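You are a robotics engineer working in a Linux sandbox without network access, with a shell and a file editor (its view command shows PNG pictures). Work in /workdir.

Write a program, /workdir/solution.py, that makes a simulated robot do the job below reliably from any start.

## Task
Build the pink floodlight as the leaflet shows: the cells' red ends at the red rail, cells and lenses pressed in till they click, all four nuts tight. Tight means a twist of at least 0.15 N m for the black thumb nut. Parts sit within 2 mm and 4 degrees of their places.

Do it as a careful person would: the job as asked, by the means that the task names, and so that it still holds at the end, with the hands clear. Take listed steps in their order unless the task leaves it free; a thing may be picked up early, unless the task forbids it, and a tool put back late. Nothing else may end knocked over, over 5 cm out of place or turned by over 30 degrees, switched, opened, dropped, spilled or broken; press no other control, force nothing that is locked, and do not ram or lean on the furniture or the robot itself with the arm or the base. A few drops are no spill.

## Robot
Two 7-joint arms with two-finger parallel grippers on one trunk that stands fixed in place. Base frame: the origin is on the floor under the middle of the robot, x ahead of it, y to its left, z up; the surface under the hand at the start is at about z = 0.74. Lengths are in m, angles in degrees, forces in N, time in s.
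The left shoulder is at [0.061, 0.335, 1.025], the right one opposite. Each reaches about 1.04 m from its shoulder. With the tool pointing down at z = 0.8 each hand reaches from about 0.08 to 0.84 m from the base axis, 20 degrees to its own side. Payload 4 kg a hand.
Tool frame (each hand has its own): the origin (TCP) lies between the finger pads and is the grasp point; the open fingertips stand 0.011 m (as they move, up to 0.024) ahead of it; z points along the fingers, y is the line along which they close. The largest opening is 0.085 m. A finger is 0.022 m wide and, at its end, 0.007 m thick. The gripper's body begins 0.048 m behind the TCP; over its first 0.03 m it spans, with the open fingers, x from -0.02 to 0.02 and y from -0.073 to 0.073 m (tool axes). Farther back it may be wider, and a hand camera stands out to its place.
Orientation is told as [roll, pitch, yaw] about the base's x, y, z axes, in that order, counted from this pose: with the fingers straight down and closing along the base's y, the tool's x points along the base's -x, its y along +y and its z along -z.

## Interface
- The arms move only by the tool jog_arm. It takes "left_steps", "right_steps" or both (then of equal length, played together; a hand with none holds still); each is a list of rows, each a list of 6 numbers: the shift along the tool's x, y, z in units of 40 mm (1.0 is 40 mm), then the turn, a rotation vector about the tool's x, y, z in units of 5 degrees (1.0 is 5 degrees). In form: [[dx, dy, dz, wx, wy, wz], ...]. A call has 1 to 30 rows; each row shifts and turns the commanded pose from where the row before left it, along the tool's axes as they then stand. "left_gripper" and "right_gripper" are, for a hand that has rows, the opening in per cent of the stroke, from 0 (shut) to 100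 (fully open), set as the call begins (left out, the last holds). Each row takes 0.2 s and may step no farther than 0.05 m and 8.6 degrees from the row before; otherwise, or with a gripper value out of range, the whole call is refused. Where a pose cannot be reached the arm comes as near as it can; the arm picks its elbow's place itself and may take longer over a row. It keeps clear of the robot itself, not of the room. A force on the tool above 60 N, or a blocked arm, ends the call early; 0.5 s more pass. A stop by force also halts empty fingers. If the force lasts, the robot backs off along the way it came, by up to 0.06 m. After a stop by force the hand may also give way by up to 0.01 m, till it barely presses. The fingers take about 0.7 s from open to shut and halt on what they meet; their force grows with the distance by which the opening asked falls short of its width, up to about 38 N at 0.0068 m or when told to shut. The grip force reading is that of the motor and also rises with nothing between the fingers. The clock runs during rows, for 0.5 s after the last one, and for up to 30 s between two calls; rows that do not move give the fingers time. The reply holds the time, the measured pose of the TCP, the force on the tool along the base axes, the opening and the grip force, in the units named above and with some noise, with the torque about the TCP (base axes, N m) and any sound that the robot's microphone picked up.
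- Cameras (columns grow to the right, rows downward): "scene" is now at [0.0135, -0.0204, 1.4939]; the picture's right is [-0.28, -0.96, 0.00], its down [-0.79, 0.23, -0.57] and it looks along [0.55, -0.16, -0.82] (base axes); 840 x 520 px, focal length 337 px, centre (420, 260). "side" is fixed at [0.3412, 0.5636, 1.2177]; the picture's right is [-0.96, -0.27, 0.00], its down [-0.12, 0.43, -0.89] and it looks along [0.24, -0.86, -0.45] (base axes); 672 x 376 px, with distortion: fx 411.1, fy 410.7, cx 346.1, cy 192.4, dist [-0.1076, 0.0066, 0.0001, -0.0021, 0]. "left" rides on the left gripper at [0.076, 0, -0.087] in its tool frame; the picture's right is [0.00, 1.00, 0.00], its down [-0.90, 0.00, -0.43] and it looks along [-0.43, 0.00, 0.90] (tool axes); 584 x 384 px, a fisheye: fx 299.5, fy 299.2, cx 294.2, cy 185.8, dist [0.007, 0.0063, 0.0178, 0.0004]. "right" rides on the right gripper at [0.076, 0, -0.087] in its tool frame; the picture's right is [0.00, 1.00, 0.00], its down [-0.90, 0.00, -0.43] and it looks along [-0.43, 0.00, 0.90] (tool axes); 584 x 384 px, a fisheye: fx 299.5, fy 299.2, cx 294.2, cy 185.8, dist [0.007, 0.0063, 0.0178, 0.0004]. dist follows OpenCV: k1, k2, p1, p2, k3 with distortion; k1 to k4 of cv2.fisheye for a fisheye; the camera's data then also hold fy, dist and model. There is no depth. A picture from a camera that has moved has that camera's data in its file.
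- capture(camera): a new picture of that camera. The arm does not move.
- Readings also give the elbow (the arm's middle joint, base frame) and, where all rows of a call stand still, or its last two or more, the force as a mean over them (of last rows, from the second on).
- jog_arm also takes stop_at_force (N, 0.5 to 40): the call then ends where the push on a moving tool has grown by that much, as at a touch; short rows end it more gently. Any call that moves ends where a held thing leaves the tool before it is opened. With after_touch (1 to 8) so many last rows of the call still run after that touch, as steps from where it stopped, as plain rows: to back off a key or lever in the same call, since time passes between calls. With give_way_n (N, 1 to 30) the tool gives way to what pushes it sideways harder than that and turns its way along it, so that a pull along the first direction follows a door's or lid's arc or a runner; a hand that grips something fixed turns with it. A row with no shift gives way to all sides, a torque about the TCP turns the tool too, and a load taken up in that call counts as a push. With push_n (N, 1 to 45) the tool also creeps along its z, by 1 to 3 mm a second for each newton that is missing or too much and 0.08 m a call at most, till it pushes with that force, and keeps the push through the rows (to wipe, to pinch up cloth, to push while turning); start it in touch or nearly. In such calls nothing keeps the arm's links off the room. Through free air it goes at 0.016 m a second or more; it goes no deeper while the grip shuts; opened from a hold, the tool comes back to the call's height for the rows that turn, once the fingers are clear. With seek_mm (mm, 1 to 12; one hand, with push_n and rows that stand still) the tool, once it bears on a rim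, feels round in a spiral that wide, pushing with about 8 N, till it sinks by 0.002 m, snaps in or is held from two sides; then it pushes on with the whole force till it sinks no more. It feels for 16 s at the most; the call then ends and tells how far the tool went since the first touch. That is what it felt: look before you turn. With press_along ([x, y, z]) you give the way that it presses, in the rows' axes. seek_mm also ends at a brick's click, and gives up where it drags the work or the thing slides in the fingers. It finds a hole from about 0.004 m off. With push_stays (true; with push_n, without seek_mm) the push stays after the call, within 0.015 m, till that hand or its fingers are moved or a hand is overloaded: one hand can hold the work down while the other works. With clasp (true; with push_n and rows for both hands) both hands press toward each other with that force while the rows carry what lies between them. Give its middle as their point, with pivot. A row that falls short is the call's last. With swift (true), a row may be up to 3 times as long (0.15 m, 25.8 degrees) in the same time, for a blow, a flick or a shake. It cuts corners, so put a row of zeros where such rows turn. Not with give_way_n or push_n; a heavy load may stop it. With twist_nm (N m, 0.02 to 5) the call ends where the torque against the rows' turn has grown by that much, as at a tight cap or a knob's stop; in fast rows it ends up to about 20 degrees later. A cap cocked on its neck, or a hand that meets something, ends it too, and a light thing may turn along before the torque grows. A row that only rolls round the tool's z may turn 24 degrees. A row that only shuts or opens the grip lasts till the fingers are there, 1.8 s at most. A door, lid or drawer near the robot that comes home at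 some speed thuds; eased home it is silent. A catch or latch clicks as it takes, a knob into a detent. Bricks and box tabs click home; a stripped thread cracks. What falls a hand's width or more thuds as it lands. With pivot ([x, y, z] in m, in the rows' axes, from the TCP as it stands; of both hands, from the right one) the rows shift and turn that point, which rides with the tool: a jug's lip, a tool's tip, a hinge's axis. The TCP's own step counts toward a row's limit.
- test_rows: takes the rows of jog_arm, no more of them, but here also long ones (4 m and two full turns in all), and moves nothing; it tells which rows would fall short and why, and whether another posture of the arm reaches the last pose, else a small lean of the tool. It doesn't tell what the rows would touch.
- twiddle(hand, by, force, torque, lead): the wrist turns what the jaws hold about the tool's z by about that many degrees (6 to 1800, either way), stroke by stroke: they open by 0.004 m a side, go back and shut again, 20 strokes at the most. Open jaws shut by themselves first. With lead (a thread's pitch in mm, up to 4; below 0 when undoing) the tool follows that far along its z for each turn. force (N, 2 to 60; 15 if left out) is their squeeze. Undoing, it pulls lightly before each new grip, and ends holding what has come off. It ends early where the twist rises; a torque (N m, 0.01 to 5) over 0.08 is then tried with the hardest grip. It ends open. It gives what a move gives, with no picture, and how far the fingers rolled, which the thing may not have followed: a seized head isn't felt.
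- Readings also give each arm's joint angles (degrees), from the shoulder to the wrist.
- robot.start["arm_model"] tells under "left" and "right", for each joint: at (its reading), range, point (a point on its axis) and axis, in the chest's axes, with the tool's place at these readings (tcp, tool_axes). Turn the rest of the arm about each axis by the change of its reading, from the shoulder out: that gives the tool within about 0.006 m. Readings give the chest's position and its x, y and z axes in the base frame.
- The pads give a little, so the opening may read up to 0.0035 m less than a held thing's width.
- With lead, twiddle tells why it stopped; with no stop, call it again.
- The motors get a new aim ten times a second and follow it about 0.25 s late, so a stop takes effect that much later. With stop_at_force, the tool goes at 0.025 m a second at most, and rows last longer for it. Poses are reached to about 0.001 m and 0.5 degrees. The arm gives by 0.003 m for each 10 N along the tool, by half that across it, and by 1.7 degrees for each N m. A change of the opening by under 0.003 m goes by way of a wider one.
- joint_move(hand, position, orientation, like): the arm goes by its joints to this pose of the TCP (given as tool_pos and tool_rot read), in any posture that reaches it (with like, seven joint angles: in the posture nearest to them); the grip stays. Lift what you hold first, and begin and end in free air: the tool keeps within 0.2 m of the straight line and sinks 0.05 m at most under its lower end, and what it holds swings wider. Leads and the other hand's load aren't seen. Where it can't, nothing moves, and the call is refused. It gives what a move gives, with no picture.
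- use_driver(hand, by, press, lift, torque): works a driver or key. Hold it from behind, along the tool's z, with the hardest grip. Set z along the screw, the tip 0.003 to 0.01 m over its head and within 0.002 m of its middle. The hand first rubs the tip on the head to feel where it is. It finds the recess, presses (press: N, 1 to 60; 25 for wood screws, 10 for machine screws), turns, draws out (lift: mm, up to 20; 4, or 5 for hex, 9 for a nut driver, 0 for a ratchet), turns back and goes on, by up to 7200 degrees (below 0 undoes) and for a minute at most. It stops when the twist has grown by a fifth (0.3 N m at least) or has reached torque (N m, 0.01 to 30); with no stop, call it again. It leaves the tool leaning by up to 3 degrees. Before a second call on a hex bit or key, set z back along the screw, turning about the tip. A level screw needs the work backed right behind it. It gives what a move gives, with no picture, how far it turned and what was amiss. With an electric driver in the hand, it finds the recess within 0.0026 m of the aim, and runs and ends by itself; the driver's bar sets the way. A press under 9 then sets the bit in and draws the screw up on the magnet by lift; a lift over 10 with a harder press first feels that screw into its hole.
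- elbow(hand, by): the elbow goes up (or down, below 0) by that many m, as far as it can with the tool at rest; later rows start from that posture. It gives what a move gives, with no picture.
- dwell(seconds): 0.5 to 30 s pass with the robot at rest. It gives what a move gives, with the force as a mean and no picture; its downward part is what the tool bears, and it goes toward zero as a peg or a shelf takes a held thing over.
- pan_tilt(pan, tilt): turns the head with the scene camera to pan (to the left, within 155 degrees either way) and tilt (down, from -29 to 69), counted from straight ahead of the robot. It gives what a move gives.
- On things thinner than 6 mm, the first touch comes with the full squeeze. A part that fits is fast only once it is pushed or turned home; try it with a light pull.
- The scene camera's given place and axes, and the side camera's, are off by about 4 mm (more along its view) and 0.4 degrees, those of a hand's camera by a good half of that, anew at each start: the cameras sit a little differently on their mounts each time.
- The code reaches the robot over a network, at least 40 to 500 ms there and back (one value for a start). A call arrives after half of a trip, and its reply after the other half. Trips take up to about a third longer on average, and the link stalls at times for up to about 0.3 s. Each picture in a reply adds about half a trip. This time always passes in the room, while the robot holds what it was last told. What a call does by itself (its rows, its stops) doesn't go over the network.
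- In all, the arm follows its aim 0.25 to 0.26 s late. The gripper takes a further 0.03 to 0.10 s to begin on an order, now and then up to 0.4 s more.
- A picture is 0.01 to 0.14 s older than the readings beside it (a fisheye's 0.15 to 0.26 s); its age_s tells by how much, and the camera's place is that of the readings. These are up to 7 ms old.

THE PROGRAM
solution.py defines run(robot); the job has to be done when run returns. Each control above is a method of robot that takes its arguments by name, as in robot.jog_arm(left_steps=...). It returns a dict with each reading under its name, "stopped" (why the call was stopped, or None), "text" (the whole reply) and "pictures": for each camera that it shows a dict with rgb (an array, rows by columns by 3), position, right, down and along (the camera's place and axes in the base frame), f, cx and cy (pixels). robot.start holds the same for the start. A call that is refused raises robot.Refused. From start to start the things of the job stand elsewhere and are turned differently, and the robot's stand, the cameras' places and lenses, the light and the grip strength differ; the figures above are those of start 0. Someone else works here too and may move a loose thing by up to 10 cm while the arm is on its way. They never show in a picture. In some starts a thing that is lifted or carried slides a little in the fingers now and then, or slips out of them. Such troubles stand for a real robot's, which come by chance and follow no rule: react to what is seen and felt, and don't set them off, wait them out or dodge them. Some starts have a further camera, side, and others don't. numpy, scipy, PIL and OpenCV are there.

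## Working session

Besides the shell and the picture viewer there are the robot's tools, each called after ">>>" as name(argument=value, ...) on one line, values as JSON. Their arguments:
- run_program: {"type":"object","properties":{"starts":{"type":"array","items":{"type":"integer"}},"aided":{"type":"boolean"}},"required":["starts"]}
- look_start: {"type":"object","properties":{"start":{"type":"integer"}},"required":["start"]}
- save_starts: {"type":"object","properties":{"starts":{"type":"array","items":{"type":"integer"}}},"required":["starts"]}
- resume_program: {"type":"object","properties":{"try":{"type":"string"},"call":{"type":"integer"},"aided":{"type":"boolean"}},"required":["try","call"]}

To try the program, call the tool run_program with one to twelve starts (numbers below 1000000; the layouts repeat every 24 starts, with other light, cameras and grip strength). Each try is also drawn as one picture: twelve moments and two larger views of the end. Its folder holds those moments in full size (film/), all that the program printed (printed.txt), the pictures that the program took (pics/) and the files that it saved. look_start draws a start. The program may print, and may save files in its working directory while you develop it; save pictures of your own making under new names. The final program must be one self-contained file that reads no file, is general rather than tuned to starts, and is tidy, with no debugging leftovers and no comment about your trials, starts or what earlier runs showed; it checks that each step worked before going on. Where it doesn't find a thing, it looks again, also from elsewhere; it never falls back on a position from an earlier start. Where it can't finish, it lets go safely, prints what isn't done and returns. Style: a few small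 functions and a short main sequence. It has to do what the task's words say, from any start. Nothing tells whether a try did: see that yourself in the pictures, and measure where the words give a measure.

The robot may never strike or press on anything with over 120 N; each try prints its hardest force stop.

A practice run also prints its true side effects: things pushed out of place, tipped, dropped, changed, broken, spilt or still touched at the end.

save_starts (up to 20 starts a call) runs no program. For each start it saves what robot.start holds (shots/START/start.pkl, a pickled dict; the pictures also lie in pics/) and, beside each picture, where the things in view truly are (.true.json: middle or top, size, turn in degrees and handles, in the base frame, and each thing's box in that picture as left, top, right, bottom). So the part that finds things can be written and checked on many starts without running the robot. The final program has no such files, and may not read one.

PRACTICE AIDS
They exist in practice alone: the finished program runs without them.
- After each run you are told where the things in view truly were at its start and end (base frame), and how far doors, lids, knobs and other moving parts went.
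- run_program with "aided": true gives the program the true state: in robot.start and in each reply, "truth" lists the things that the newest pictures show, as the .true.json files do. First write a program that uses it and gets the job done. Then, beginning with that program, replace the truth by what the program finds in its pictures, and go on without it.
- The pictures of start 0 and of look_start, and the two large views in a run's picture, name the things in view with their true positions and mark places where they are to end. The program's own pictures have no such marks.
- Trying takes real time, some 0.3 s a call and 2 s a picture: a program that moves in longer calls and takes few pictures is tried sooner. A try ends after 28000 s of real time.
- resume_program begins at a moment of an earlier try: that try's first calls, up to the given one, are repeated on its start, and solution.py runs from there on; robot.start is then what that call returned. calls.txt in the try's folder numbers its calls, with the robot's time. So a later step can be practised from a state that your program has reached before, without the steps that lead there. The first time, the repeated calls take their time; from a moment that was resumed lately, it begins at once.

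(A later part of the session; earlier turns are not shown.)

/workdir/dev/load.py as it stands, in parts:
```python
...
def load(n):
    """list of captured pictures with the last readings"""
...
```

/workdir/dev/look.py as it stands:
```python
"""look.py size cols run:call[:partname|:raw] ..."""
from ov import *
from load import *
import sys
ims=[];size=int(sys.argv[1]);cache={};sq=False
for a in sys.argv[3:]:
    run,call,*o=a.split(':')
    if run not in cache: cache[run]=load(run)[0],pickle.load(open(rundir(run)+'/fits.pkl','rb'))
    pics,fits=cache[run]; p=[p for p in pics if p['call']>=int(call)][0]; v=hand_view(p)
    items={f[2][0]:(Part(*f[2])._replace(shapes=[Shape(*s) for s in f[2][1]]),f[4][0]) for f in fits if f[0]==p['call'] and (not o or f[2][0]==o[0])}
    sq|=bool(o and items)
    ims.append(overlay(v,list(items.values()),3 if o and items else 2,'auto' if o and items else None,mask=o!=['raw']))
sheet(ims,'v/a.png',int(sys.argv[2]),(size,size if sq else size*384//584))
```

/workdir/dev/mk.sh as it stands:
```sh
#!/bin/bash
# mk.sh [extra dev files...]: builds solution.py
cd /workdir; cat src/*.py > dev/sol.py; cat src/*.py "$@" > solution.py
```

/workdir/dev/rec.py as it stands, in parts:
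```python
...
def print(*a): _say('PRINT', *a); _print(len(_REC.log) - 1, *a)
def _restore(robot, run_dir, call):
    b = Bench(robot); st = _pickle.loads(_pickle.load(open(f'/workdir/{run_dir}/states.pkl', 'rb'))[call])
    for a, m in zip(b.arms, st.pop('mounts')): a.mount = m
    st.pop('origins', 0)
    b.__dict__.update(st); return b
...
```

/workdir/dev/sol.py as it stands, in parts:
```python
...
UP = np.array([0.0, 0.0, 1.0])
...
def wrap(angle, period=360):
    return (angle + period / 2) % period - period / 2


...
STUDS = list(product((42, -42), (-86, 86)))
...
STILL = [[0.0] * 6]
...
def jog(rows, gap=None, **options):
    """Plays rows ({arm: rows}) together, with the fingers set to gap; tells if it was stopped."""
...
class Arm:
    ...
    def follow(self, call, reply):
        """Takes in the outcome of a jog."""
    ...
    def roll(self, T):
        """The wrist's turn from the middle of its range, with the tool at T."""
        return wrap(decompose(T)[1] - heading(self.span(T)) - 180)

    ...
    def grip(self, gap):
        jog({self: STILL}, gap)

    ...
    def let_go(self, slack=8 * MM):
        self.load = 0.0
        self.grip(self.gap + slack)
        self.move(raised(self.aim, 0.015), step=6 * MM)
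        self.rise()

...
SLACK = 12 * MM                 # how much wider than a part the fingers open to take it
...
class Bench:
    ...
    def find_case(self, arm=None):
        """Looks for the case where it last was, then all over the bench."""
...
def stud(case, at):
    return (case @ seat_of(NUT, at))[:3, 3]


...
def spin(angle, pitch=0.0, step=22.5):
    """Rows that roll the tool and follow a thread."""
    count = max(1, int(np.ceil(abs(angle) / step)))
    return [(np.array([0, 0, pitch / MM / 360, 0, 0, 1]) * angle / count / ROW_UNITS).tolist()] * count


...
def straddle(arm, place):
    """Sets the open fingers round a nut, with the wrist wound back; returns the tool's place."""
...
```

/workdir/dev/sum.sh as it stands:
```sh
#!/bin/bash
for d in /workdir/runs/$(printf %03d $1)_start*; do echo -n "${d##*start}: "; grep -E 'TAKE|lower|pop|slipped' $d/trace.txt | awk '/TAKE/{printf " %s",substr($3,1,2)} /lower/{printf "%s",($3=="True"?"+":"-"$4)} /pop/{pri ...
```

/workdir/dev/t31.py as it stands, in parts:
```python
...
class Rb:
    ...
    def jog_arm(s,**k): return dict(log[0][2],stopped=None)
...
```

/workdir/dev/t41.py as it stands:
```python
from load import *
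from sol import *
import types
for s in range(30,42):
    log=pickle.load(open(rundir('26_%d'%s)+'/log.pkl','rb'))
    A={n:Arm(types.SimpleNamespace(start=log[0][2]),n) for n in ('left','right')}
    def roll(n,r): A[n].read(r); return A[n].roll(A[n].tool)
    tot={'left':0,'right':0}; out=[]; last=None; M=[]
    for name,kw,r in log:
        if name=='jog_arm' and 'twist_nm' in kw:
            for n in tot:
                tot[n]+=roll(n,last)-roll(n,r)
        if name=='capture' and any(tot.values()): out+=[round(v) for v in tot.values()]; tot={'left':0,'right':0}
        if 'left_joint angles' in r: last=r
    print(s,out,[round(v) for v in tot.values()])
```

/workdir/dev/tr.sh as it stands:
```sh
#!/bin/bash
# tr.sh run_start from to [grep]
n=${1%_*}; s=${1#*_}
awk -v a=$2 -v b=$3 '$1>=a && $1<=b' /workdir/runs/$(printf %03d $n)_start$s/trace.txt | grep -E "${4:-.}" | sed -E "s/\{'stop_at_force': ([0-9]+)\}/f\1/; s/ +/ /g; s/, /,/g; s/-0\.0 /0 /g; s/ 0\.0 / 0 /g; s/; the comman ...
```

>>> run_program(starts=[54,55,56,57,58,59,60,61,62,63,64,65])

```text
start 54: the program ran to its end; ended at 1203 s after 554 calls; force stops 0; side effects: none; picture: runs/034_start54/film.png
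truly, at the start (base frame, m): floodlight case middle [0.719, -0.087, 0.775], turned -90.0 degrees; lamp board middle [0.579, -0.349, 0.748], turned -93.0 degrees; pink filter middle [0.761, -0.322, 0.746], turned -87.0 degrees; front frame middle [0.764, 0.182, 0.751], turned -103.0 degrees; lithium cell middle [0.53, 0.233, 0.749], turned 158.0 degrees; lithium cell middle [0.619, 0.163, 0.759], turned 90.0 degrees; lithium cell middle [0.619, 0.121, 0.759], turned -90.0 degrees; lamp lens middle [0.473, 0.081, 0.749], turned -50.0 degrees; lamp lens middle [0.556, 0.043, 0.749], turned -106.0 degrees; lamp lens middle [0.533, -0.054, 0.749], turned -68.0 degrees; lamp lens middle [0.658, 0.06, 0.749], turned -128.0 degrees; lamp lens middle [0.552, -0.125, 0.749], turned -82.0 degrees; lamp lens middle [0.598, -0.059, 0.749], turned -99.0 degrees; black thumb nut middle [0.516, -0.189, 0.748], turned 19.0 degrees; black thumb nut middle [0.481, -0.141, 0.748], turned -159.0 degrees; black thumb nut middle [0.642, -0.188, 0.748], turned -66.0 degrees
truly, at the end (base frame, m): floodlight case middle [0.722, -0.086, 0.775], turned -88.0 degrees; lamp board middle [0.723, -0.087, 0.776], turned -87.0 degrees; pink filter middle [0.723, -0.086, 0.796], turned 93.0 degrees; front frame middle [0.722, -0.086, 0.807], turned -88.0 degrees; lithium cell middle [0.724, -0.124, 0.757], turned -88.0 degrees; lithium cell middle [0.721, -0.048, 0.757], turned -87.0 degrees; lithium cell middle [0.722, -0.086, 0.757], turned -88.0 degrees; lamp lens middle [0.701, -0.128, 0.779], turned -111.0 degrees; lamp lens middle [0.699, -0.088, 0.779], turned -144.0 degrees; lamp lens middle [0.747, -0.086, 0.779], turned -94.0 degrees; lamp lens middle [0.697, -0.048, 0.779],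 turned 160.0 degrees; lamp lens middle [0.749, -0.126, 0.779], turned -110.0 degrees; lamp lens middle [0.745, -0.046, 0.779], turned -124.0 degrees; black thumb nut middle [0.677, -0.002, 0.809], turned 21.0 degrees; black thumb nut middle [0.768, -0.171, 0.809], turned -152.0 degrees; black thumb nut middle [0.761, 0.001, 0.809], turned -71.0 degrees
552 The floodlight is built.
real 2420 cpu 37

start 55: the program ran to its end; ended at 1011 s after 552 calls; force stops 0; side effects: none; picture: runs/034_start55/film.png
truly, at the start (base frame, m): floodlight case middle [0.683, -0.052, 0.775], turned -90.0 degrees; lamp board middle [0.546, -0.37, 0.748], turned 24.0 degrees; pink filter middle [0.723, -0.277, 0.746], turned -90.0 degrees; front frame middle [0.727, 0.168, 0.751], turned -85.0 degrees; lithium cell middle [0.566, 0.283, 0.755], turned -159.0 degrees; lithium cell middle [0.483, 0.233, 0.749], turned 43.0 degrees; lithium cell middle [0.579, 0.16, 0.759], turned -83.0 degrees; lamp lens middle [0.5, 0.081, 0.749], turned -158.0 degrees; lamp lens middle [0.448, 0.054, 0.749], turned -45.0 degrees; lamp lens middle [0.47, 0.014, 0.749], turned 10.0 degrees; lamp lens middle [0.586, 0.043, 0.749], turned 110.0 degrees; lamp lens middle [0.526, -0.009, 0.749], turned -92.0 degrees; lamp lens middle [0.606, -0.089, 0.749], turned -99.0 degrees; black thumb nut middle [0.488, -0.046, 0.748], turned -45.0 degrees; black thumb nut middle [0.471, -0.186, 0.748], turned 134.0 degrees; black thumb nut middle [0.608, -0.195, 0.748], turned -94.0 degrees
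truly, at the end (base frame, m): floodlight case middle [0.684, -0.051, 0.775], turned -91.0 degrees; lamp board middle [0.684, -0.051, 0.776], turned 89.0 degrees; pink filter middle [0.684, -0.051, 0.796], turned -91.0 degrees; front frame middle [0.683, -0.051, 0.807], turned -91.0 degrees; lithium cell middle [0.685, -0.013, 0.757], turned -90.0 degrees; lithium cell middle [0.684, -0.089, 0.757], turned -91.0 degrees; lithium cell middle [0.684, -0.051, 0.757], turned -91.0 degrees; lamp lens middle [0.66, -0.05, 0.779], turned 129.0 degrees; lamp lens middle [0.708, -0.091, 0.779], turned -44.0 degrees; lamp lens middle [0.709, -0.011, 0.779], turned -32.0 degrees; lamp lens middle [0.708, -0.051, 0.779], turned 95.0 degrees; lamp lens middle [0.661, -0.01, 0.779], turned -135.0 degrees; lamp lens middle [0.66, -0.09, 0.779], turned -75.0 degrees; black thumb nut middle [0.725, -0.138, 0.809], turned -63.0 degrees; black thumb nut middle [0.643, 0.035, 0.809], turned 140.0 degrees; black thumb nut middle [0.641, -0.137, 0.809], turned -103.0 degrees
550 The floodlight is built.
real 2193 cpu 38

start 56: the program ran to its end; ended at 1005 s after 552 calls; force stops 0; side effects: none; picture: runs/034_start56/film.png
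truly, at the start (base frame, m): floodlight case middle [0.683, -0.123, 0.775], turned -90.0 degrees; lamp board middle [0.569, -0.343, 0.748], turned -111.0 degrees; pink filter middle [0.732, -0.358, 0.746], turned -105.0 degrees; front frame middle [0.722, 0.13, 0.751], turned -92.0 degrees; lithium cell middle [0.511, 0.243, 0.749], turned 133.0 degrees; lithium cell middle [0.593, 0.13, 0.759], turned 89.0 degrees; lithium cell middle [0.505, 0.05, 0.749], turned 34.0 degrees; lamp lens middle [0.488, -0.011, 0.749], turned 39.0 degrees; lamp lens middle [0.446, -0.037, 0.749], turned -180.0 degrees; lamp lens middle [0.452, -0.099, 0.749], turned -92.0 degrees; lamp lens middle [0.508, -0.086, 0.749], turned -85.0 degrees; lamp lens middle [0.551, -0.025, 0.749], turned -125.0 degrees; lamp lens middle [0.583, -0.101, 0.749], turned -64.0 degrees; black thumb nut middle [0.474, -0.174, 0.748], turned -83.0 degrees; black thumb nut middle [0.501, -0.25, 0.748], turned -117.0 degrees; black thumb nut middle [0.537, -0.181, 0.748], turned -105.0 degrees
truly, at the end (base frame, m): floodlight case middle [0.685, -0.123, 0.775], turned -89.0 degrees; lamp board middle [0.685, -0.123, 0.776], turned -89.0 degrees; pink filter middle [0.685, -0.123, 0.796], turned -89.0 degrees; front frame middle [0.684, -0.122, 0.807], turned -89.0 degrees; lithium cell middle [0.686, -0.161, 0.757], turned -89.0 degrees; lithium cell middle [0.685, -0.123, 0.757], turned 91.0 degrees; lithium cell middle [0.684, -0.085, 0.757], turned -89.0 degrees; lamp lens middle [0.708, -0.083, 0.779], turned -2.0 degrees; lamp lens middle [0.66, -0.084, 0.779], turned 179.0 degrees; lamp lens middle [0.661, -0.124, 0.779], turned -94.0 degrees; lamp lens middle [0.661, -0.164, 0.779], turned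 -115.0 degrees; lamp lens middle [0.709, -0.163, 0.779], turned -151.0 degrees; lamp lens middle [0.709, -0.123, 0.779], turned -77.0 degrees; black thumb nut middle [0.645, -0.21, 0.809], turned -78.0 degrees; black thumb nut middle [0.641, -0.038, 0.809], turned -110.0 degrees; black thumb nut middle [0.729, -0.208, 0.809], turned -110.0 degrees
99 a part slipped out of the right hand; trying again
550 The floodlight is built.
real 2311 cpu 46

start 57: the program ran to its end; ended at 1066 s after 550 calls; force stops 0; side effects: none; picture: runs/034_start57/film.png
truly, at the start (base frame, m): floodlight case middle [0.683, -0.048, 0.775], turned -95.0 degrees; lamp board middle [0.567, -0.369, 0.748], turned 157.0 degrees; pink filter middle [0.723, -0.277, 0.746], turned -90.0 degrees; front frame middle [0.743, 0.216, 0.751], turned -93.0 degrees; lithium cell middle [0.472, 0.289, 0.749], turned -15.0 degrees; lithium cell middle [0.476, 0.101, 0.749], turned -91.0 degrees; lithium cell middle [0.589, 0.175, 0.759], turned -95.0 degrees; lamp lens middle [0.444, 0.044, 0.749], turned 173.0 degrees; lamp lens middle [0.502, 0.033, 0.749], turned -94.0 degrees; lamp lens middle [0.483, -0.05, 0.749], turned -156.0 degrees; lamp lens middle [0.628, 0.1, 0.749], turned -67.0 degrees; lamp lens middle [0.55, 0.055, 0.749], turned -92.0 degrees; lamp lens middle [0.568, -0.042, 0.749], turned -56.0 degrees; black thumb nut middle [0.472, -0.117, 0.748], turned -60.0 degrees; black thumb nut middle [0.494, -0.22, 0.748], turned -60.0 degrees; black thumb nut middle [0.554, -0.117, 0.748], turned -89.0 degrees
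truly, at the end (base frame, m): floodlight case middle [0.685, -0.05, 0.775], turned -97.0 degrees; lamp board middle [0.685, -0.051, 0.776], turned -97.0 degrees; pink filter middle [0.685, -0.05, 0.796], turned -97.0 degrees; front frame middle [0.685, -0.05, 0.807], turned -96.0 degrees; lithium cell middle [0.689, -0.013, 0.757], turned -96.0 degrees; lithium cell middle [0.68, -0.088, 0.757], turned -96.0 degrees; lithium cell middle [0.685, -0.05, 0.757], turned -97.0 degrees; lamp lens middle [0.656, -0.088, 0.779], turned 93.0 degrees; lamp lens middle [0.661, -0.048, 0.779], turned -141.0 degrees; lamp lens middle [0.666, -0.008, 0.779], turned 159.0 degrees; lamp lens middle [0.709, -0.054, 0.779], turned -143.0 degrees; lamp lens middle [0.704, -0.093, 0.779], turned -142.0 degrees; lamp lens middle [0.713, -0.014, 0.779], turned -94.0 degrees; black thumb nut middle [0.633, -0.131, 0.809], turned -74.0 degrees; black thumb nut middle [0.653, 0.04, 0.809], turned -48.0 degrees; black thumb nut middle [0.716, -0.141, 0.809], turned -113.0 degrees
548 The floodlight is built.
real 2266 cpu 37

start 58: the program ran to its end; ended at 1044 s after 523 calls; force stops 0; side effects: none; picture: runs/034_start58/film.png
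truly, at the start (base frame, m): floodlight case middle [0.719, -0.158, 0.775], turned -90.0 degrees; lamp board middle [0.588, -0.477, 0.748], turned -101.0 degrees; pink filter middle [0.759, -0.383, 0.746], turned -90.0 degrees; front frame middle [0.749, 0.079, 0.751], turned -72.0 degrees; lithium cell middle [0.622, 0.242, 0.749], turned -30.0 degrees; lithium cell middle [0.512, 0.052, 0.749], turned 77.0 degrees; lithium cell middle [0.625, 0.054, 0.759], turned -84.0 degrees; lamp lens middle [0.561, -0.061, 0.749], turned -135.0 degrees; lamp lens middle [0.519, -0.091, 0.749], turned -75.0 degrees; lamp lens middle [0.498, -0.161, 0.749], turned -85.0 degrees; lamp lens middle [0.58, -0.011, 0.749], turned 154.0 degrees; lamp lens middle [0.618, -0.063, 0.749], turned -160.0 degrees; lamp lens middle [0.595, -0.11, 0.749], turned -83.0 degrees; black thumb nut middle [0.517, -0.209, 0.748], turned 105.0 degrees; black thumb nut middle [0.549, -0.335, 0.748], turned -6.0 degrees; black thumb nut middle [0.6, -0.243, 0.748], turned -114.0 degrees
truly, at the end (base frame, m): floodlight case middle [0.716, -0.157, 0.775], turned -90.0 degrees; lamp board middle [0.716, -0.157, 0.776], turned 90.0 degrees; pink filter middle [0.716, -0.158, 0.796], turned 91.0 degrees; front frame middle [0.715, -0.157, 0.807], turned -90.0 degrees; lithium cell middle [0.716, -0.157, 0.757], turned -89.0 degrees; lithium cell middle [0.716, -0.195, 0.757], turned -89.0 degrees; lithium cell middle [0.716, -0.119, 0.757], turned -90.0 degrees; lamp lens middle [0.74, -0.117, 0.779], turned -166.0 degrees; lamp lens middle [0.692, -0.117, 0.779], turned -100.0 degrees; lamp lens middle [0.692, -0.197, 0.779], turned -110.0 degrees; lamp lens middle [0.74, -0.197, 0.779],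 turned 127.0 degrees; lamp lens middle [0.74, -0.157, 0.779], turned -174.0 degrees; lamp lens middle [0.692, -0.157, 0.779], turned -112.0 degrees; black thumb nut middle [0.757, -0.071, 0.809], turned -149.0 degrees; black thumb nut middle [0.673, -0.072, 0.809], turned 0.0 degrees; black thumb nut middle [0.759, -0.243, 0.809], turned -118.0 degrees
521 The floodlight is built.
real 2249 cpu 35

start 59: the program ran to its end; ended at 1185 s after 528 calls; force stops 0; side effects: none; picture: runs/034_start59/film.png
truly, at the start (base frame, m): floodlight case middle [0.683, 0.019, 0.775], turned -90.0 degrees; lamp board middle [0.547, -0.298, 0.748], turned 42.0 degrees; pink filter middle [0.723, -0.206, 0.746], turned -90.0 degrees; front frame middle [0.723, 0.244, 0.751], turned -90.0 degrees; lithium cell middle [0.614, 0.375, 0.749], turned 26.0 degrees; lithium cell middle [0.483, 0.304, 0.749], turned 117.0 degrees; lithium cell middle [0.499, 0.216, 0.749], turned -162.0 degrees; lamp lens middle [0.492, 0.143, 0.749], turned -117.0 degrees; lamp lens middle [0.467, 0.075, 0.749], turned 88.0 degrees; lamp lens middle [0.46, -0.01, 0.749], turned -96.0 degrees; lamp lens middle [0.603, 0.15, 0.749], turned -73.0 degrees; lamp lens middle [0.549, 0.126, 0.749], turned 50.0 degrees; lamp lens middle [0.595, -0.059, 0.749], turned -72.0 degrees; black thumb nut middle [0.519, -0.154, 0.748], turned -41.0 degrees; black thumb nut middle [0.454, -0.073, 0.748], turned 176.0 degrees; black thumb nut middle [0.517, -0.043, 0.748], turned -101.0 degrees
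truly, at the end (base frame, m): floodlight case middle [0.687, 0.018, 0.775], turned -90.0 degrees; lamp board middle [0.687, 0.017, 0.776], turned 90.0 degrees; pink filter middle [0.686, 0.017, 0.796], turned -90.0 degrees; front frame middle [0.686, 0.018, 0.807], turned -90.0 degrees; lithium cell middle [0.687, 0.018, 0.757], turned 90.0 degrees; lithium cell middle [0.687, -0.02, 0.757], turned -90.0 degrees; lithium cell middle [0.687, 0.056, 0.757], turned -90.0 degrees; lamp lens middle [0.663, -0.023, 0.779], turned -159.0 degrees; lamp lens middle [0.71, 0.057, 0.779], turned 119.0 degrees; lamp lens middle [0.711, -0.023, 0.779], turned -110.0 degrees; lamp lens middle [0.663, 0.017, 0.779], turned 32.0 degrees; lamp lens middle [0.711, 0.017, 0.779], turned 79.0 degrees; lamp lens middle [0.662, 0.057, 0.779], turned -73.0 degrees; black thumb nut middle [0.644, 0.104, 0.809], turned -87.0 degrees; black thumb nut middle [0.645, -0.068, 0.809], turned -154.0 degrees; black thumb nut middle [0.729, -0.068, 0.809], turned -125.0 degrees
526 The floodlight is built.
real 2369 cpu 34

start 60: the program ran to its end; ended at 1080 s after 549 calls; force stops 0; side effects: none; picture: runs/034_start60/film.png
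truly, at the start (base frame, m): floodlight case middle [0.754, -0.193, 0.775], turned -90.0 degrees; lamp board middle [0.644, -0.431, 0.748], turned -75.0 degrees; pink filter middle [0.795, -0.419, 0.746], turned -95.0 degrees; front frame middle [0.794, 0.032, 0.751], turned -90.0 degrees; lithium cell middle [0.57, 0.163, 0.749], turned -52.0 degrees; lithium cell middle [0.553, -0.003, 0.749], turned 55.0 degrees; lithium cell middle [0.67, -0.045, 0.749], turned 56.0 degrees; lamp lens middle [0.504, -0.098, 0.749], turned -94.0 degrees; lamp lens middle [0.56, -0.083, 0.749], turned -162.0 degrees; lamp lens middle [0.564, -0.175, 0.749], turned -81.0 degrees; lamp lens middle [0.622, -0.059, 0.749], turned 117.0 degrees; lamp lens middle [0.59, -0.124, 0.749], turned -80.0 degrees; lamp lens middle [0.658, -0.104, 0.749], turned -95.0 degrees; black thumb nut middle [0.539, -0.214, 0.748], turned -111.0 degrees; black thumb nut middle [0.554, -0.319, 0.748], turned 21.0 degrees; black thumb nut middle [0.603, -0.256, 0.748], turned -101.0 degrees
truly, at the end (base frame, m): floodlight case middle [0.757, -0.191, 0.775], turned -89.0 degrees; lamp board middle [0.757, -0.191, 0.776], turned 91.0 degrees; pink filter middle [0.756, -0.191, 0.796], turned -89.0 degrees; front frame middle [0.756, -0.19, 0.807], turned -89.0 degrees; lithium cell middle [0.757, -0.191, 0.757], turned -89.0 degrees; lithium cell middle [0.756, -0.153, 0.757], turned -89.0 degrees; lithium cell middle [0.757, -0.229, 0.757], turned -89.0 degrees; lamp lens middle [0.733, -0.231, 0.779], turned -104.0 degrees; lamp lens middle [0.732, -0.151, 0.779], turned 172.0 degrees; lamp lens middle [0.781, -0.23, 0.779], turned -95.0 degrees; lamp lens middle [0.78, -0.15, 0.779], turned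 89.0 degrees; lamp lens middle [0.733, -0.191, 0.779], turned -98.0 degrees; lamp lens middle [0.781, -0.19, 0.779], turned -109.0 degrees; black thumb nut middle [0.716, -0.277, 0.809], turned -127.0 degrees; black thumb nut middle [0.713, -0.105, 0.809], turned 0.0 degrees; black thumb nut middle [0.797, -0.104, 0.809], turned -108.0 degrees
547 The floodlight is built.
real 2431 cpu 37

start 61: the program ran to its end; ended at 997 s after 548 calls; force stops 0; side effects: none; picture: runs/034_start61/film.png
truly, at the start (base frame, m): floodlight case middle [0.683, -0.052, 0.775], turned -90.0 degrees; lamp board middle [0.532, -0.33, 0.748], turned -42.0 degrees; pink filter middle [0.71, -0.291, 0.746], turned -89.0 degrees; front frame middle [0.723, 0.173, 0.751], turned -90.0 degrees; lithium cell middle [0.59, 0.245, 0.759], turned -87.0 degrees; lithium cell middle [0.522, 0.308, 0.749], turned -34.0 degrees; lithium cell middle [0.499, 0.145, 0.749], turned 23.0 degrees; lamp lens middle [0.498, 0.047, 0.749], turned 28.0 degrees; lamp lens middle [0.461, -0.008, 0.749], turned 95.0 degrees; lamp lens middle [0.483, -0.06, 0.749], turned -104.0 degrees; lamp lens middle [0.6, 0.062, 0.749], turned 125.0 degrees; lamp lens middle [0.549, 0.089, 0.749], turned -120.0 degrees; lamp lens middle [0.611, 0.005, 0.749], turned -59.0 degrees; black thumb nut middle [0.45, -0.106, 0.748], turned -132.0 degrees; black thumb nut middle [0.611, -0.192, 0.748], turned 162.0 degrees; black thumb nut middle [0.528, -0.111, 0.748], turned -88.0 degrees
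truly, at the end (base frame, m): floodlight case middle [0.686, -0.053, 0.775], turned -89.0 degrees; lamp board middle [0.686, -0.054, 0.776], turned 91.0 degrees; pink filter middle [0.686, -0.053, 0.796], turned -89.0 degrees; front frame middle [0.685, -0.053, 0.807], turned -89.0 degrees; lithium cell middle [0.686, -0.053, 0.757], turned -89.0 degrees; lithium cell middle [0.686, -0.015, 0.757], turned -89.0 degrees; lithium cell middle [0.687, -0.091, 0.757], turned -89.0 degrees; lamp lens middle [0.661, -0.014, 0.779], turned -12.0 degrees; lamp lens middle [0.709, -0.013, 0.779], turned 82.0 degrees; lamp lens middle [0.662, -0.054, 0.779], turned -133.0 degrees; lamp lens middle [0.711, -0.093, 0.779], turned 125.0 degrees; lamp lens middle [0.71, -0.053, 0.779], turned -162.0 degrees; lamp lens middle [0.663, -0.094, 0.779], turned -39.0 degrees; black thumb nut middle [0.643, 0.032, 0.809], turned -114.0 degrees; black thumb nut middle [0.646, -0.14, 0.809], turned 151.0 degrees; black thumb nut middle [0.727, 0.033, 0.809], turned -79.0 degrees
546 The floodlight is built.
real 2212 cpu 36

start 62: the program ran to its end; ended at 1101 s after 527 calls; force stops 0; side effects: none; picture: runs/034_start62/film.png
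truly, at the start (base frame, m): floodlight case middle [0.719, -0.016, 0.775], turned -90.0 degrees; lamp board middle [0.603, -0.261, 0.748], turned -92.0 degrees; pink filter middle [0.76, -0.243, 0.746], turned -91.0 degrees; front frame middle [0.744, 0.216, 0.751], turned -93.0 degrees; lithium cell middle [0.601, 0.333, 0.749], turned -37.0 degrees; lithium cell middle [0.521, 0.256, 0.749], turned 115.0 degrees; lithium cell middle [0.629, 0.171, 0.759], turned -91.0 degrees; lamp lens middle [0.525, 0.173, 0.749], turned 97.0 degrees; lamp lens middle [0.56, 0.056, 0.749], turned -56.0 degrees; lamp lens middle [0.504, 0.025, 0.749], turned -56.0 degrees; lamp lens middle [0.581, 0.098, 0.749], turned -93.0 degrees; lamp lens middle [0.62, 0.076, 0.749], turned 138.0 degrees; lamp lens middle [0.586, 0.002, 0.749], turned -68.0 degrees; black thumb nut middle [0.516, -0.054, 0.748], turned 32.0 degrees; black thumb nut middle [0.519, -0.135, 0.748], turned 27.0 degrees; black thumb nut middle [0.555, -0.088, 0.748], turned -85.0 degrees
truly, at the end (base frame, m): floodlight case middle [0.721, -0.016, 0.775], turned -89.0 degrees; lamp board middle [0.721, -0.016, 0.776], turned -89.0 degrees; pink filter middle [0.722, -0.016, 0.796], turned -89.0 degrees; front frame middle [0.72, -0.016, 0.807], turned -89.0 degrees; lithium cell middle [0.721, 0.022, 0.757], turned -90.0 degrees; lithium cell middle [0.721, -0.054, 0.757], turned -90.0 degrees; lithium cell middle [0.721, -0.016, 0.757], turned -90.0 degrees; lamp lens middle [0.697, 0.024, 0.779], turned 82.0 degrees; lamp lens middle [0.745, 0.024, 0.779], turned -27.0 degrees; lamp lens middle [0.697, -0.016, 0.779], turned -126.0 degrees; lamp lens middle [0.746, -0.056, 0.779], turned -126.0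 degrees; lamp lens middle [0.698, -0.056, 0.779], turned 125.0 degrees; lamp lens middle [0.745, -0.016, 0.779], turned -98.0 degrees; black thumb nut middle [0.762, 0.071, 0.809], turned 43.0 degrees; black thumb nut middle [0.678, 0.07, 0.809], turned -15.0 degrees; black thumb nut middle [0.68, -0.102, 0.809], turned -106.0 degrees
525 The floodlight is built.
real 2376 cpu 35

start 63: the program ran to its end; ended at 1080 s after 531 calls; force stops 0; side effects: none; picture: runs/034_start63/film.png
truly, at the start (base frame, m): floodlight case middle [0.683, -0.052, 0.775], turned -90.0 degrees; lamp board middle [0.553, -0.3, 0.748], turned 144.0 degrees; pink filter middle [0.742, -0.289, 0.746], turned -46.0 degrees; front frame middle [0.732, 0.214, 0.751], turned -99.0 degrees; lithium cell middle [0.529, 0.265, 0.749], turned 122.0 degrees; lithium cell middle [0.486, 0.169, 0.749], turned 104.0 degrees; lithium cell middle [0.593, 0.154, 0.759], turned -90.0 degrees; lamp lens middle [0.47, 0.086, 0.749], turned -39.0 degrees; lamp lens middle [0.483, 0.028, 0.749], turned -61.0 degrees; lamp lens middle [0.449, -0.028, 0.749], turned 90.0 degrees; lamp lens middle [0.51, -0.013, 0.749], turned -109.0 degrees; lamp lens middle [0.525, 0.064, 0.749], turned -64.0 degrees; lamp lens middle [0.562, -0.033, 0.749], turned -121.0 degrees; black thumb nut middle [0.479, -0.074, 0.748], turned -64.0 degrees; black thumb nut middle [0.455, -0.176, 0.748], turned -132.0 degrees; black thumb nut middle [0.584, -0.196, 0.748], turned -82.0 degrees
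truly, at the end (base frame, m): floodlight case middle [0.687, -0.05, 0.775], turned -89.0 degrees; lamp board middle [0.687, -0.05, 0.776], turned -90.0 degrees; pink filter middle [0.687, -0.05, 0.796], turned 90.0 degrees; front frame middle [0.686, -0.05, 0.807], turned -89.0 degrees; lithium cell middle [0.688, -0.088, 0.757], turned -90.0 degrees; lithium cell middle [0.687, -0.012, 0.757], turned -90.0 degrees; lithium cell middle [0.687, -0.05, 0.757], turned -89.0 degrees; lamp lens middle [0.664, -0.09, 0.779], turned -80.0 degrees; lamp lens middle [0.663, -0.01, 0.779], turned -122.0 degrees; lamp lens middle [0.663, -0.05, 0.779], turned 92.0 degrees; lamp lens middle [0.711, -0.01, 0.779], turned -151.0 degrees; lamp lens middle [0.712, -0.09, 0.779], turned -104.0 degrees; lamp lens middle [0.711, -0.05, 0.779], turned -148.0 degrees; black thumb nut middle [0.73, -0.136, 0.809], turned -86.0 degrees; black thumb nut middle [0.644, 0.035, 0.809], turned -127.0 degrees; black thumb nut middle [0.728, 0.036, 0.809], turned -63.0 degrees
529 The floodlight is built.
real 2320 cpu 36

start 64: the program ran to its end; ended at 1169 s after 597 calls; force stops 0; side effects: none; picture: runs/034_start64/film.png
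truly, at the start (base frame, m): floodlight case middle [0.683, -0.123, 0.775], turned -90.0 degrees; lamp board middle [0.577, -0.43, 0.748], turned -43.0 degrees; pink filter middle [0.723, -0.348, 0.746], turned -90.0 degrees; front frame middle [0.723, 0.123, 0.751], turned -83.0 degrees; lithium cell middle [0.52, 0.208, 0.749], turned -53.0 degrees; lithium cell middle [0.484, 0.091, 0.749], turned 42.0 degrees; lithium cell middle [0.58, 0.1, 0.759], turned -96.0 degrees; lamp lens middle [0.477, -0.01, 0.749], turned -60.0 degrees; lamp lens middle [0.456, -0.059, 0.749], turned 145.0 degrees; lamp lens middle [0.468, -0.167, 0.749], turned -104.0 degrees; lamp lens middle [0.586, 0.002, 0.749], turned -58.0 degrees; lamp lens middle [0.532, -0.053, 0.749], turned -79.0 degrees; lamp lens middle [0.512, -0.143, 0.749], turned -72.0 degrees; black thumb nut middle [0.523, -0.322, 0.748], turned 6.0 degrees; black thumb nut middle [0.532, -0.222, 0.748], turned 121.0 degrees; black thumb nut middle [0.55, -0.172, 0.748], turned -75.0 degrees
truly, at the end (base frame, m): floodlight case middle [0.685, -0.129, 0.775], turned -88.0 degrees; lamp board middle [0.686, -0.128, 0.776], turned 91.0 degrees; pink filter middle [0.685, -0.129, 0.796], turned 92.0 degrees; front frame middle [0.685, -0.128, 0.807], turned -88.0 degrees; lithium cell middle [0.687, -0.167, 0.757], turned 92.0 degrees; lithium cell middle [0.684, -0.091, 0.757], turned -89.0 degrees; lithium cell middle [0.685, -0.129, 0.757], turned -89.0 degrees; lamp lens middle [0.661, -0.089, 0.779], turned -71.0 degrees; lamp lens middle [0.711, -0.168, 0.779], turned 147.0 degrees; lamp lens middle [0.663, -0.169, 0.779], turned -115.0 degrees; lamp lens middle [0.709, -0.088, 0.779], turned -86.0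 degrees; lamp lens middle [0.662, -0.129, 0.779], turned -110.0 degrees; lamp lens middle [0.71, -0.128, 0.779], turned -102.0 degrees; black thumb nut middle [0.641, -0.044, 0.809], turned -2.0 degrees; black thumb nut middle [0.725, -0.042, 0.809], turned 138.0 degrees; black thumb nut middle [0.73, -0.214, 0.809], turned -79.0 degrees
286 a part slipped out of the right hand; trying again
308 a part slipped out of the right hand; trying again
460 the nut has shifted in the fingers; trying again
595 The floodlight is built.
real 2415 cpu 42

start 65: the program ran to its end; ended at 994 s after 546 calls; force stops 0; side effects: none; picture: runs/034_start65/film.png
truly, at the start (base frame, m): floodlight case middle [0.683, -0.052, 0.775], turned -90.0 degrees; lamp board middle [0.567, -0.318, 0.748], turned -84.0 degrees; pink filter middle [0.717, -0.294, 0.746], turned -86.0 degrees; front frame middle [0.723, 0.173, 0.751], turned -90.0 degrees; lithium cell middle [0.559, 0.296, 0.749], turned -161.0 degrees; lithium cell middle [0.486, 0.219, 0.749], turned 154.0 degrees; lithium cell middle [0.51, 0.117, 0.749], turned -168.0 degrees; lamp lens middle [0.449, 0.07, 0.749], turned -116.0 degrees; lamp lens middle [0.479, 0.032, 0.749], turned -87.0 degrees; lamp lens middle [0.463, -0.026, 0.749], turned 22.0 degrees; lamp lens middle [0.594, 0.063, 0.749], turned 48.0 degrees; lamp lens middle [0.513, -0.005, 0.749], turned -78.0 degrees; lamp lens middle [0.589, -0.139, 0.749], turned -94.0 degrees; black thumb nut middle [0.491, -0.072, 0.748], turned 61.0 degrees; black thumb nut middle [0.461, -0.123, 0.748], turned -170.0 degrees; black thumb nut middle [0.53, -0.114, 0.748], turned -86.0 degrees
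truly, at the end (base frame, m): floodlight case middle [0.684, -0.055, 0.775], turned -89.0 degrees; lamp board middle [0.684, -0.055, 0.776], turned 91.0 degrees; pink filter middle [0.684, -0.055, 0.796], turned 91.0 degrees; front frame middle [0.683, -0.055, 0.807], turned -89.0 degrees; lithium cell middle [0.684, -0.055, 0.757], turned -89.0 degrees; lithium cell middle [0.685, -0.093, 0.757], turned -89.0 degrees; lithium cell middle [0.684, -0.017, 0.757], turned -89.0 degrees; lamp lens middle [0.707, -0.015, 0.779], turned -111.0 degrees; lamp lens middle [0.661, -0.095, 0.779], turned -116.0 degrees; lamp lens middle [0.709, -0.095, 0.779], turned -10.0 degrees; lamp lens middle [0.708, -0.055, 0.779], turned 47.0 degrees; lamp lens middle [0.659, -0.015, 0.779], turned -108.0 degrees; lamp lens middle [0.66, -0.055, 0.779], turned -111.0 degrees; black thumb nut middle [0.644, -0.141, 0.809], turned 43.0 degrees; black thumb nut middle [0.641, 0.031, 0.809], turned -169.0 degrees; black thumb nut middle [0.728, -0.14, 0.809], turned -110.0 degrees
286 a part slipped out of the right hand; trying again
544 The floodlight is built.
real 2196 cpu 38
```

```bash
cd /workdir && cp -r src src_034 && dev/sum.sh 34; sed -i "s/range(30,42)/range(54,66)/; s/26_%d/34_%d/" dev/t41.py; python dev/t41.py | tr '\n' ';'; echo; dev/tr.sh 34_58 500 523 | cut -c1-150; python - <<'E'
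from PIL import Image
im=Image.open('/workdir/runs/034_start64/film.png'); print(im.size)
E
ls runs/034_start64/film; for s in 56 60 64 65; do c=$(grep "fit track" runs/034_start$s/trace.txt | tail -1 | awk '{print $1}'); echo -n "34_$s:$c:raw "; done > /tmp/a; python dev/look.py 400 4 $(cat /tmp/a)
```

```text
54:  ce+ ce+ ce+ bo+ le+ le+ le+ le+ le+ le le+ fi+ fr+ nu-2.7+ nu+ nu+ nu+ fr fr
55:  ce+ ce+ ce+ bo+ le+ le+ le+ le+ le+ le le+ fi+ fr+ nu+ nu+ nu+ nu+ fr fr
56:  ce+ ce+ ce(SLIP) ce+ bo-21.1+ le+ le+ le+ le+ le+ le+ fi+ fr+ nu+ nu+ nu+ nu+ fr fr
57:  ce+ ce+ ce+ bo+ le+ le+ le+ le+ le+ le le+ fi+ fr+ nu+ nu+ nu+ nu+ fr fr
58:  ce+ ce+ ce+ bo+ le+ le+ le+ le+ le+ le+ fi+ fr+ nu+ nu+ nu+ nu+ fr fr
59:  ce+ ce+ ce+ bo+ le+ le+(pop) le+ le+ le+ le+ fi+ fr+ nu+ nu+ nu+ nu+ fr fr
60:  ce+ ce+ ce+ bo+ le+ le+ le+ le+ le+ le le+ fi+ fr+ nu+ nu+ nu+ nu+ fr fr
61:  ce+ ce+ ce+ bo+ le+ le+ le+ le+ le+ le le+ fi+ fr-2.8+ nu+ nu+ nu+ nu+ fr fr
62:  ce+ ce+ ce+ bo+ le+ le+ le+ le+ le+ le+ fi+ fr+ nu+ nu+ nu+ nu+ fr fr
63:  ce+ ce+ ce+ bo+ le+ le+ le+ le+ le+ le+ fi+ fr+ nu+ nu+ nu+ nu+ fr fr
64:  ce+ ce+ ce+ bo+ le+ le+ le+ le+ le+ le+ fi(SLIP) fi(SLIP) fi+ fr+ nu+ nu+ nu+ nu nu+ fr fr
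65:  ce+ ce+ ce+ bo+ le+ le+ le+ le+ le+ le+ fi(SLIP) fi+ fr+ nu+ nu+ nu+ nu+ fr fr
54 [2171, 2143, 2147, 2153] [0, 0];55 [2143, 2140, 2165, 2144] [0, 0];56 [2162, 2146, 2174, 2178] [0, 0];57 [2149, 2151, 2165, 2142] [0, 0];58 [2177, 2142, 2160, 2146] [0, 0];59 [2181, 2168, 2142, 2180] [0, 0];60 [2173, 2143, 2147, 2147] [0, 0];61 [2162, 2155, 2149, 2144] [0, 0];62 [2142, 2157, 2152, 2170] [0, 0];63 [2145, 2144, 2160, 2167] [0, 0];64 [2156, 2150, 2156, 2146] [0, 0];65 [2165, 2172, 2157, 2145] [0, 0];
508 fit track case 655.3 -95.0 740.0 | 0 0 14.2 q 0.84 d [-0.7 -0. 0. ] 
512 fit take frame 655.1 -95.0 796.0 | 0 0 14.2 q 0.73 d [-0.3 -0. 0. ] 
514 jog r t 1027.3 f5 [0.656,-0.0952,0.8275] [-0.1,0.0,-165.8] F [0.6,-0.5,-0.3] M 0 g 0.0246 
515 TAKE frame right cost 0 gap 0.0121 real 2211
516 jog r t 1033.1 f25 [0.7159,-0.1572,0.8276] [-0.1,-0.2,-179.6] F [2.0,0.2,2.0] M 0.05 g 0.0121 
521 fit track case 715.2 -157.3 740.0 | 0 0 0.4 q 0.91 d [ 0.2 -0.1 0. ] 
521 PRINT The floodlight is built.
(1280, 1000)
00_0s.png
01_52s.png
02_130s.png
03_195s.png
04_299s.png
05_406s.png
06_547s.png
07_624s.png
08_710s.png
09_801s.png
10_1046s.png
11_1169s.png
```

View /workdir/v/a.png

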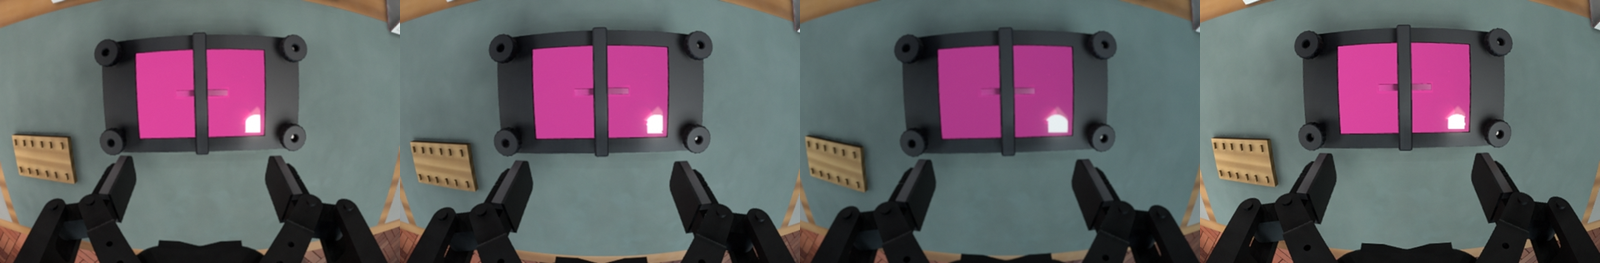

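```bash
cd /workdir && cat > dev/x4.py <<'E'


def run(robot):
    bench = _restore(robot, 'runs/034_start58', 508); left, right = bench.arms
    for x, y in STUDS[1::2]:
        studs = {left: (x, y), right: (-x, -y)}
        bench.find_case(left)
        for arm, at in studs.items(): straddle(arm, stud(bench.case, at) - 0.006 * UP)
        for arm in studs:
            gaps = []
            for i in range(5):
                arm.grip(0.0215); gaps.append(arm.gap); jog({arm: STILL * 2 + spin(9)}, 0.034)
            a = np.arange(0, 45, .5); e = [np.var(gaps - 0.025 * np.cos(np.radians(22.5 - abs(wrap(np.arange(5) * 9 - b, 45))))) for b in a]
            jog({arm: spin(a[np.argmin(e)])})
        jog({arm: STILL for arm in studs}, 0)
        for arm, at in studs.items():
            out = []; r0 = arm.roll(arm.tool)
            for i in range(8):
                r = robot.jog_arm(**{arm.name + '_steps': spin(0.4) + STILL * 4}); arm.follow({arm.name + '_steps': spin(0.4)}, r)
                out.append('%.1f:%.2f' % (r0 - arm.roll(arm.tool), r[arm.name + '_moment'][2]))
                if abs(r[arm.name + '_moment'][2]) > 0.3: break
            print(at, 'gap', arm.gap, *out)
            arm.grip(0.03); arm.grip(0)
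        for arm in studs: arm.let_go(SLACK)
E
dev/mk.sh dev/x4.py dev/rec.py
```

```text
(no output)
```

>>> resume_program(try="runs/034_start58", call=508)

```text
start 58: the program ran to its end; ended at 1203 s after 112 calls; force stops 0; side effects: none; picture: runs/035_start58/film.png
truly, at the start (base frame, m): floodlight case middle [0.719, -0.158, 0.775], turned -90.0 degrees; lamp board middle [0.588, -0.477, 0.748], turned -101.0 degrees; pink filter middle [0.759, -0.383, 0.746], turned -90.0 degrees; front frame middle [0.749, 0.079, 0.751], turned -72.0 degrees; lithium cell middle [0.622, 0.242, 0.749], turned -30.0 degrees; lithium cell middle [0.512, 0.052, 0.749], turned 77.0 degrees; lithium cell middle [0.625, 0.054, 0.759], turned -84.0 degrees; lamp lens middle [0.561, -0.061, 0.749], turned -135.0 degrees; lamp lens middle [0.519, -0.091, 0.749], turned -75.0 degrees; lamp lens middle [0.498, -0.161, 0.749], turned -85.0 degrees; lamp lens middle [0.58, -0.011, 0.749], turned 154.0 degrees; lamp lens middle [0.618, -0.063, 0.749], turned -160.0 degrees; lamp lens middle [0.595, -0.11, 0.749], turned -83.0 degrees; black thumb nut middle [0.517, -0.209, 0.748], turned 105.0 degrees; black thumb nut middle [0.549, -0.335, 0.748], turned -6.0 degrees; black thumb nut middle [0.6, -0.243, 0.748], turned -114.0 degrees
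truly, at the end (base frame, m): floodlight case middle [0.654, -0.096, 0.775], turned -76.0 degrees; lamp board middle [0.654, -0.095, 0.776], turned 104.0 degrees; pink filter middle [0.654, -0.096, 0.796], turned 104.0 degrees; front frame middle [0.653, -0.096, 0.807], turned -76.0 degrees; lithium cell middle [0.654, -0.096, 0.757], turned -76.0 degrees; lithium cell middle [0.664, -0.133, 0.757], turned -76.0 degrees; lithium cell middle [0.645, -0.059, 0.757], turned -76.0 degrees; lamp lens middle [0.668, -0.051, 0.779], turned -152.0 degrees; lamp lens middle [0.621, -0.062, 0.779], turned -87.0 degrees; lamp lens middle [0.64, -0.14, 0.779], turned -97.0 degrees; lamp lens middle [0.687, -0.129, 0.779], turned 141.0 degrees; lamp lens middle [0.677, -0.09, 0.779], turned -161.0 degrees; lamp lens middle [0.631, -0.101, 0.779], turned -98.0 degrees; black thumb nut middle [0.674, -0.002, 0.809], turned -137.0 degrees; black thumb nut middle [0.593, -0.022, 0.809], turned 11.0 degrees; black thumb nut middle [0.716, -0.169, 0.809], turned -107.0 degrees
37 (42, 86) gap 0.0233 0.3:0.09 0.7:0.07 1.1:0.16 1.5:0.10 1.7:0.21 2.1:0.07 2.5:0.12 2.9:0.07
47 (-42, -86) gap 0.0232 0.3:0.09 0.8:0.03 1.2:0.12 1.5:0.04 1.8:0.04 2.2:0.06 2.6:0.11 3.0:0.16
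94 (-42, 86) gap 0.0232 0.5:0.13 0.9:0.12 1.2:0.13 1.5:0.06 1.8:0.10 2.2:0.18 2.6:0.06 2.9:0.07
104 (42, -86) gap 0.0232 -0.0:0.08 0.2:0.06 0.7:0.16 0.9:0.17 1.4:0.15 1.9:0.05 2.2:0.17 2.6:0.15
real 484 cpu 2
```

```bash
cd /workdir; cat > dev/x4.py <<'E'


def run(robot):
    bench = _restore(robot, 'runs/034_start58', 508); left, right = bench.arms
    x, y = STUDS[1]
    studs = {left: (x, y), right: (-x, -y)}
    for arm, at in studs.items(): straddle(arm, stud(bench.case, at) - 0.006 * UP)
    def truth():
        t = robot.capture(camera='scene')['truth']; c = [o for o in t if o['name'] == 'floodlight case'][0]
        n = [o for o in t if 'nut' in o['name'] and norm(np.subtract(o['centre'], stud(bench.case, (x, y)))) < .02]
        return c['yaw'], n and n[0]['yaw']
    for arm, gaps in zip(studs, GAPS):
        jog({arm: spin(45)}, 0.034); jog({arm: spin(gaps)})
    jog({arm: STILL for arm in studs}, 0)
    arm = left; r0 = arm.roll(arm.tool); print(truth(), left.gap, right.gap)
    for group in ([3] * 4, [3] * 4, [3] * 4, [-4] * 6, [-4] * 6, [-6] * 6, [4] * 6, [4] * 6, [4] * 6):
        out = []
        for a in group:
            rows = spin(a); r = robot.jog_arm(left_steps=rows); arm.follow({'left_steps': rows}, r)
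            out.append('%.1f:%.2f%s' % (r0 - arm.roll(arm.tool), r['left_moment'][2], r.get('heard') or ''))
        print(*out, truth(), arm.gap)
    for arm in studs: arm.let_go(SLACK)
E
python - <<'E' >> dev/x4.py
import pickle,numpy as np
log=pickle.load(open('/workdir/runs/035_start58/log.pkl','rb'))
g=[round(float(np.sum(k[s],0)[5]*5),1) for n,k,r in log[:30] if n=='jog_arm' and len(k)==1 for s in k if len(k[s])<3 and not np.any(np.array(k[s])[:,:5])]
print('GAPS =',g[:2])
E
tail -1 dev/x4.py; dev/mk.sh dev/x4.py dev/rec.py
```

```text
GAPS = [15.5, 26.0]
```

>>> resume_program(try="runs/034_start58", call=508, aided=true)

```text
start 58: the program ran to its end; ended at 1096 s after 73 calls; force stops 0; side effects: none; picture: runs/036_start58/film.png
truly, at the start (base frame, m): floodlight case middle [0.719, -0.158, 0.775], turned -90.0 degrees; lamp board middle [0.588, -0.477, 0.748], turned -101.0 degrees; pink filter middle [0.759, -0.383, 0.746], turned -90.0 degrees; front frame middle [0.749, 0.079, 0.751], turned -72.0 degrees; lithium cell middle [0.622, 0.242, 0.749], turned -30.0 degrees; lithium cell middle [0.512, 0.052, 0.749], turned 77.0 degrees; lithium cell middle [0.625, 0.054, 0.759], turned -84.0 degrees; lamp lens middle [0.561, -0.061, 0.749], turned -135.0 degrees; lamp lens middle [0.519, -0.091, 0.749], turned -75.0 degrees; lamp lens middle [0.498, -0.161, 0.749], turned -85.0 degrees; lamp lens middle [0.58, -0.011, 0.749], turned 154.0 degrees; lamp lens middle [0.618, -0.063, 0.749], turned -160.0 degrees; lamp lens middle [0.595, -0.11, 0.749], turned -83.0 degrees; black thumb nut middle [0.517, -0.209, 0.748], turned 105.0 degrees; black thumb nut middle [0.549, -0.335, 0.748], turned -6.0 degrees; black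 thumb nut middle [0.6, -0.243, 0.748], turned -114.0 degrees
truly, at the end (base frame, m): floodlight case middle [0.656, -0.095, 0.775], turned -75.0 degrees; pink filter middle [0.656, -0.096, 0.796], turned 105.0 degrees; front frame middle [0.655, -0.095, 0.807], turned -75.0 degrees; black thumb nut middle [0.675, -0.001, 0.809], turned -150.0 degrees; black thumb nut middle [0.594, -0.022, 0.809], turned 14.0 degrees; black thumb nut middle [0.718, -0.168, 0.809], turned -104.0 degrees; black thumb nut middle [0.637, -0.189, 0.809], turned 169.0 degrees; cell holder middle [0.62, 0.096, 0.747], turned -84.0 degrees; floodlight leaflet middle [0.962, -0.158, 0.873], turned -90.0 degrees; brass knob middle [0.569, 0.352, 0.753], turned -90.0 degrees; lantern roof middle [0.724, 0.382, 0.772], turned -90.0 degrees
10 (-76.0, -135.0) 0.0233 0.0232
15 2.8:0.28 6.0:0.17 8.5:0.26 11.3:0.38 (-76.0, -144.0) 0.0233
20 14.5:0.39 17.3:0.37 20.5:0.39 23.4:0.27 (-76.0, -151.0) 0.0239
25 26.4:0.31 29.7:0.15 32.7:0.25 35.7:0.26 (-76.0, -152.0) 0.0247
32 32.4:-0.09 28.4:-0.02 24.4:-0.02 20.1:0.12 16.6:-0.24 12.6:-0.42 (-75.0, -148.0) 0.0233
39 8.9:-0.33 4.8:-0.32 0.8:-0.15 -3.6:-0.11 -7.2:-0.17 -11.5:-0.13 (-75.0, -124.0) 0.0233
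46 -17.4:0.01 -23.5:-0.03 -29.8:0.01 -35.8:0.01 -41.7:-0.02 -47.9:-0.01 (-75.0, -88.0) 0.0233
53 -44.1:0.01 -39.7:0.01 -35.6:0.01 -31.8:0.05 -27.9:0.01 -23.7:-0.02 (-75.0, -112.0) 0.0233
60 -19.9:0.03 -15.8:0.10 -12.0:0.15 -8.1:0.16 -4.2:0.20 -0.2:0.16 (-75.0, -134.0) 0.0233
67 3.7:0.20 7.8:0.34 11.3:0.41 15.2:0.37 19.4:0.33 23.6:0.34 (-75.0, -150.0) 0.0243
real 295 cpu 1
```

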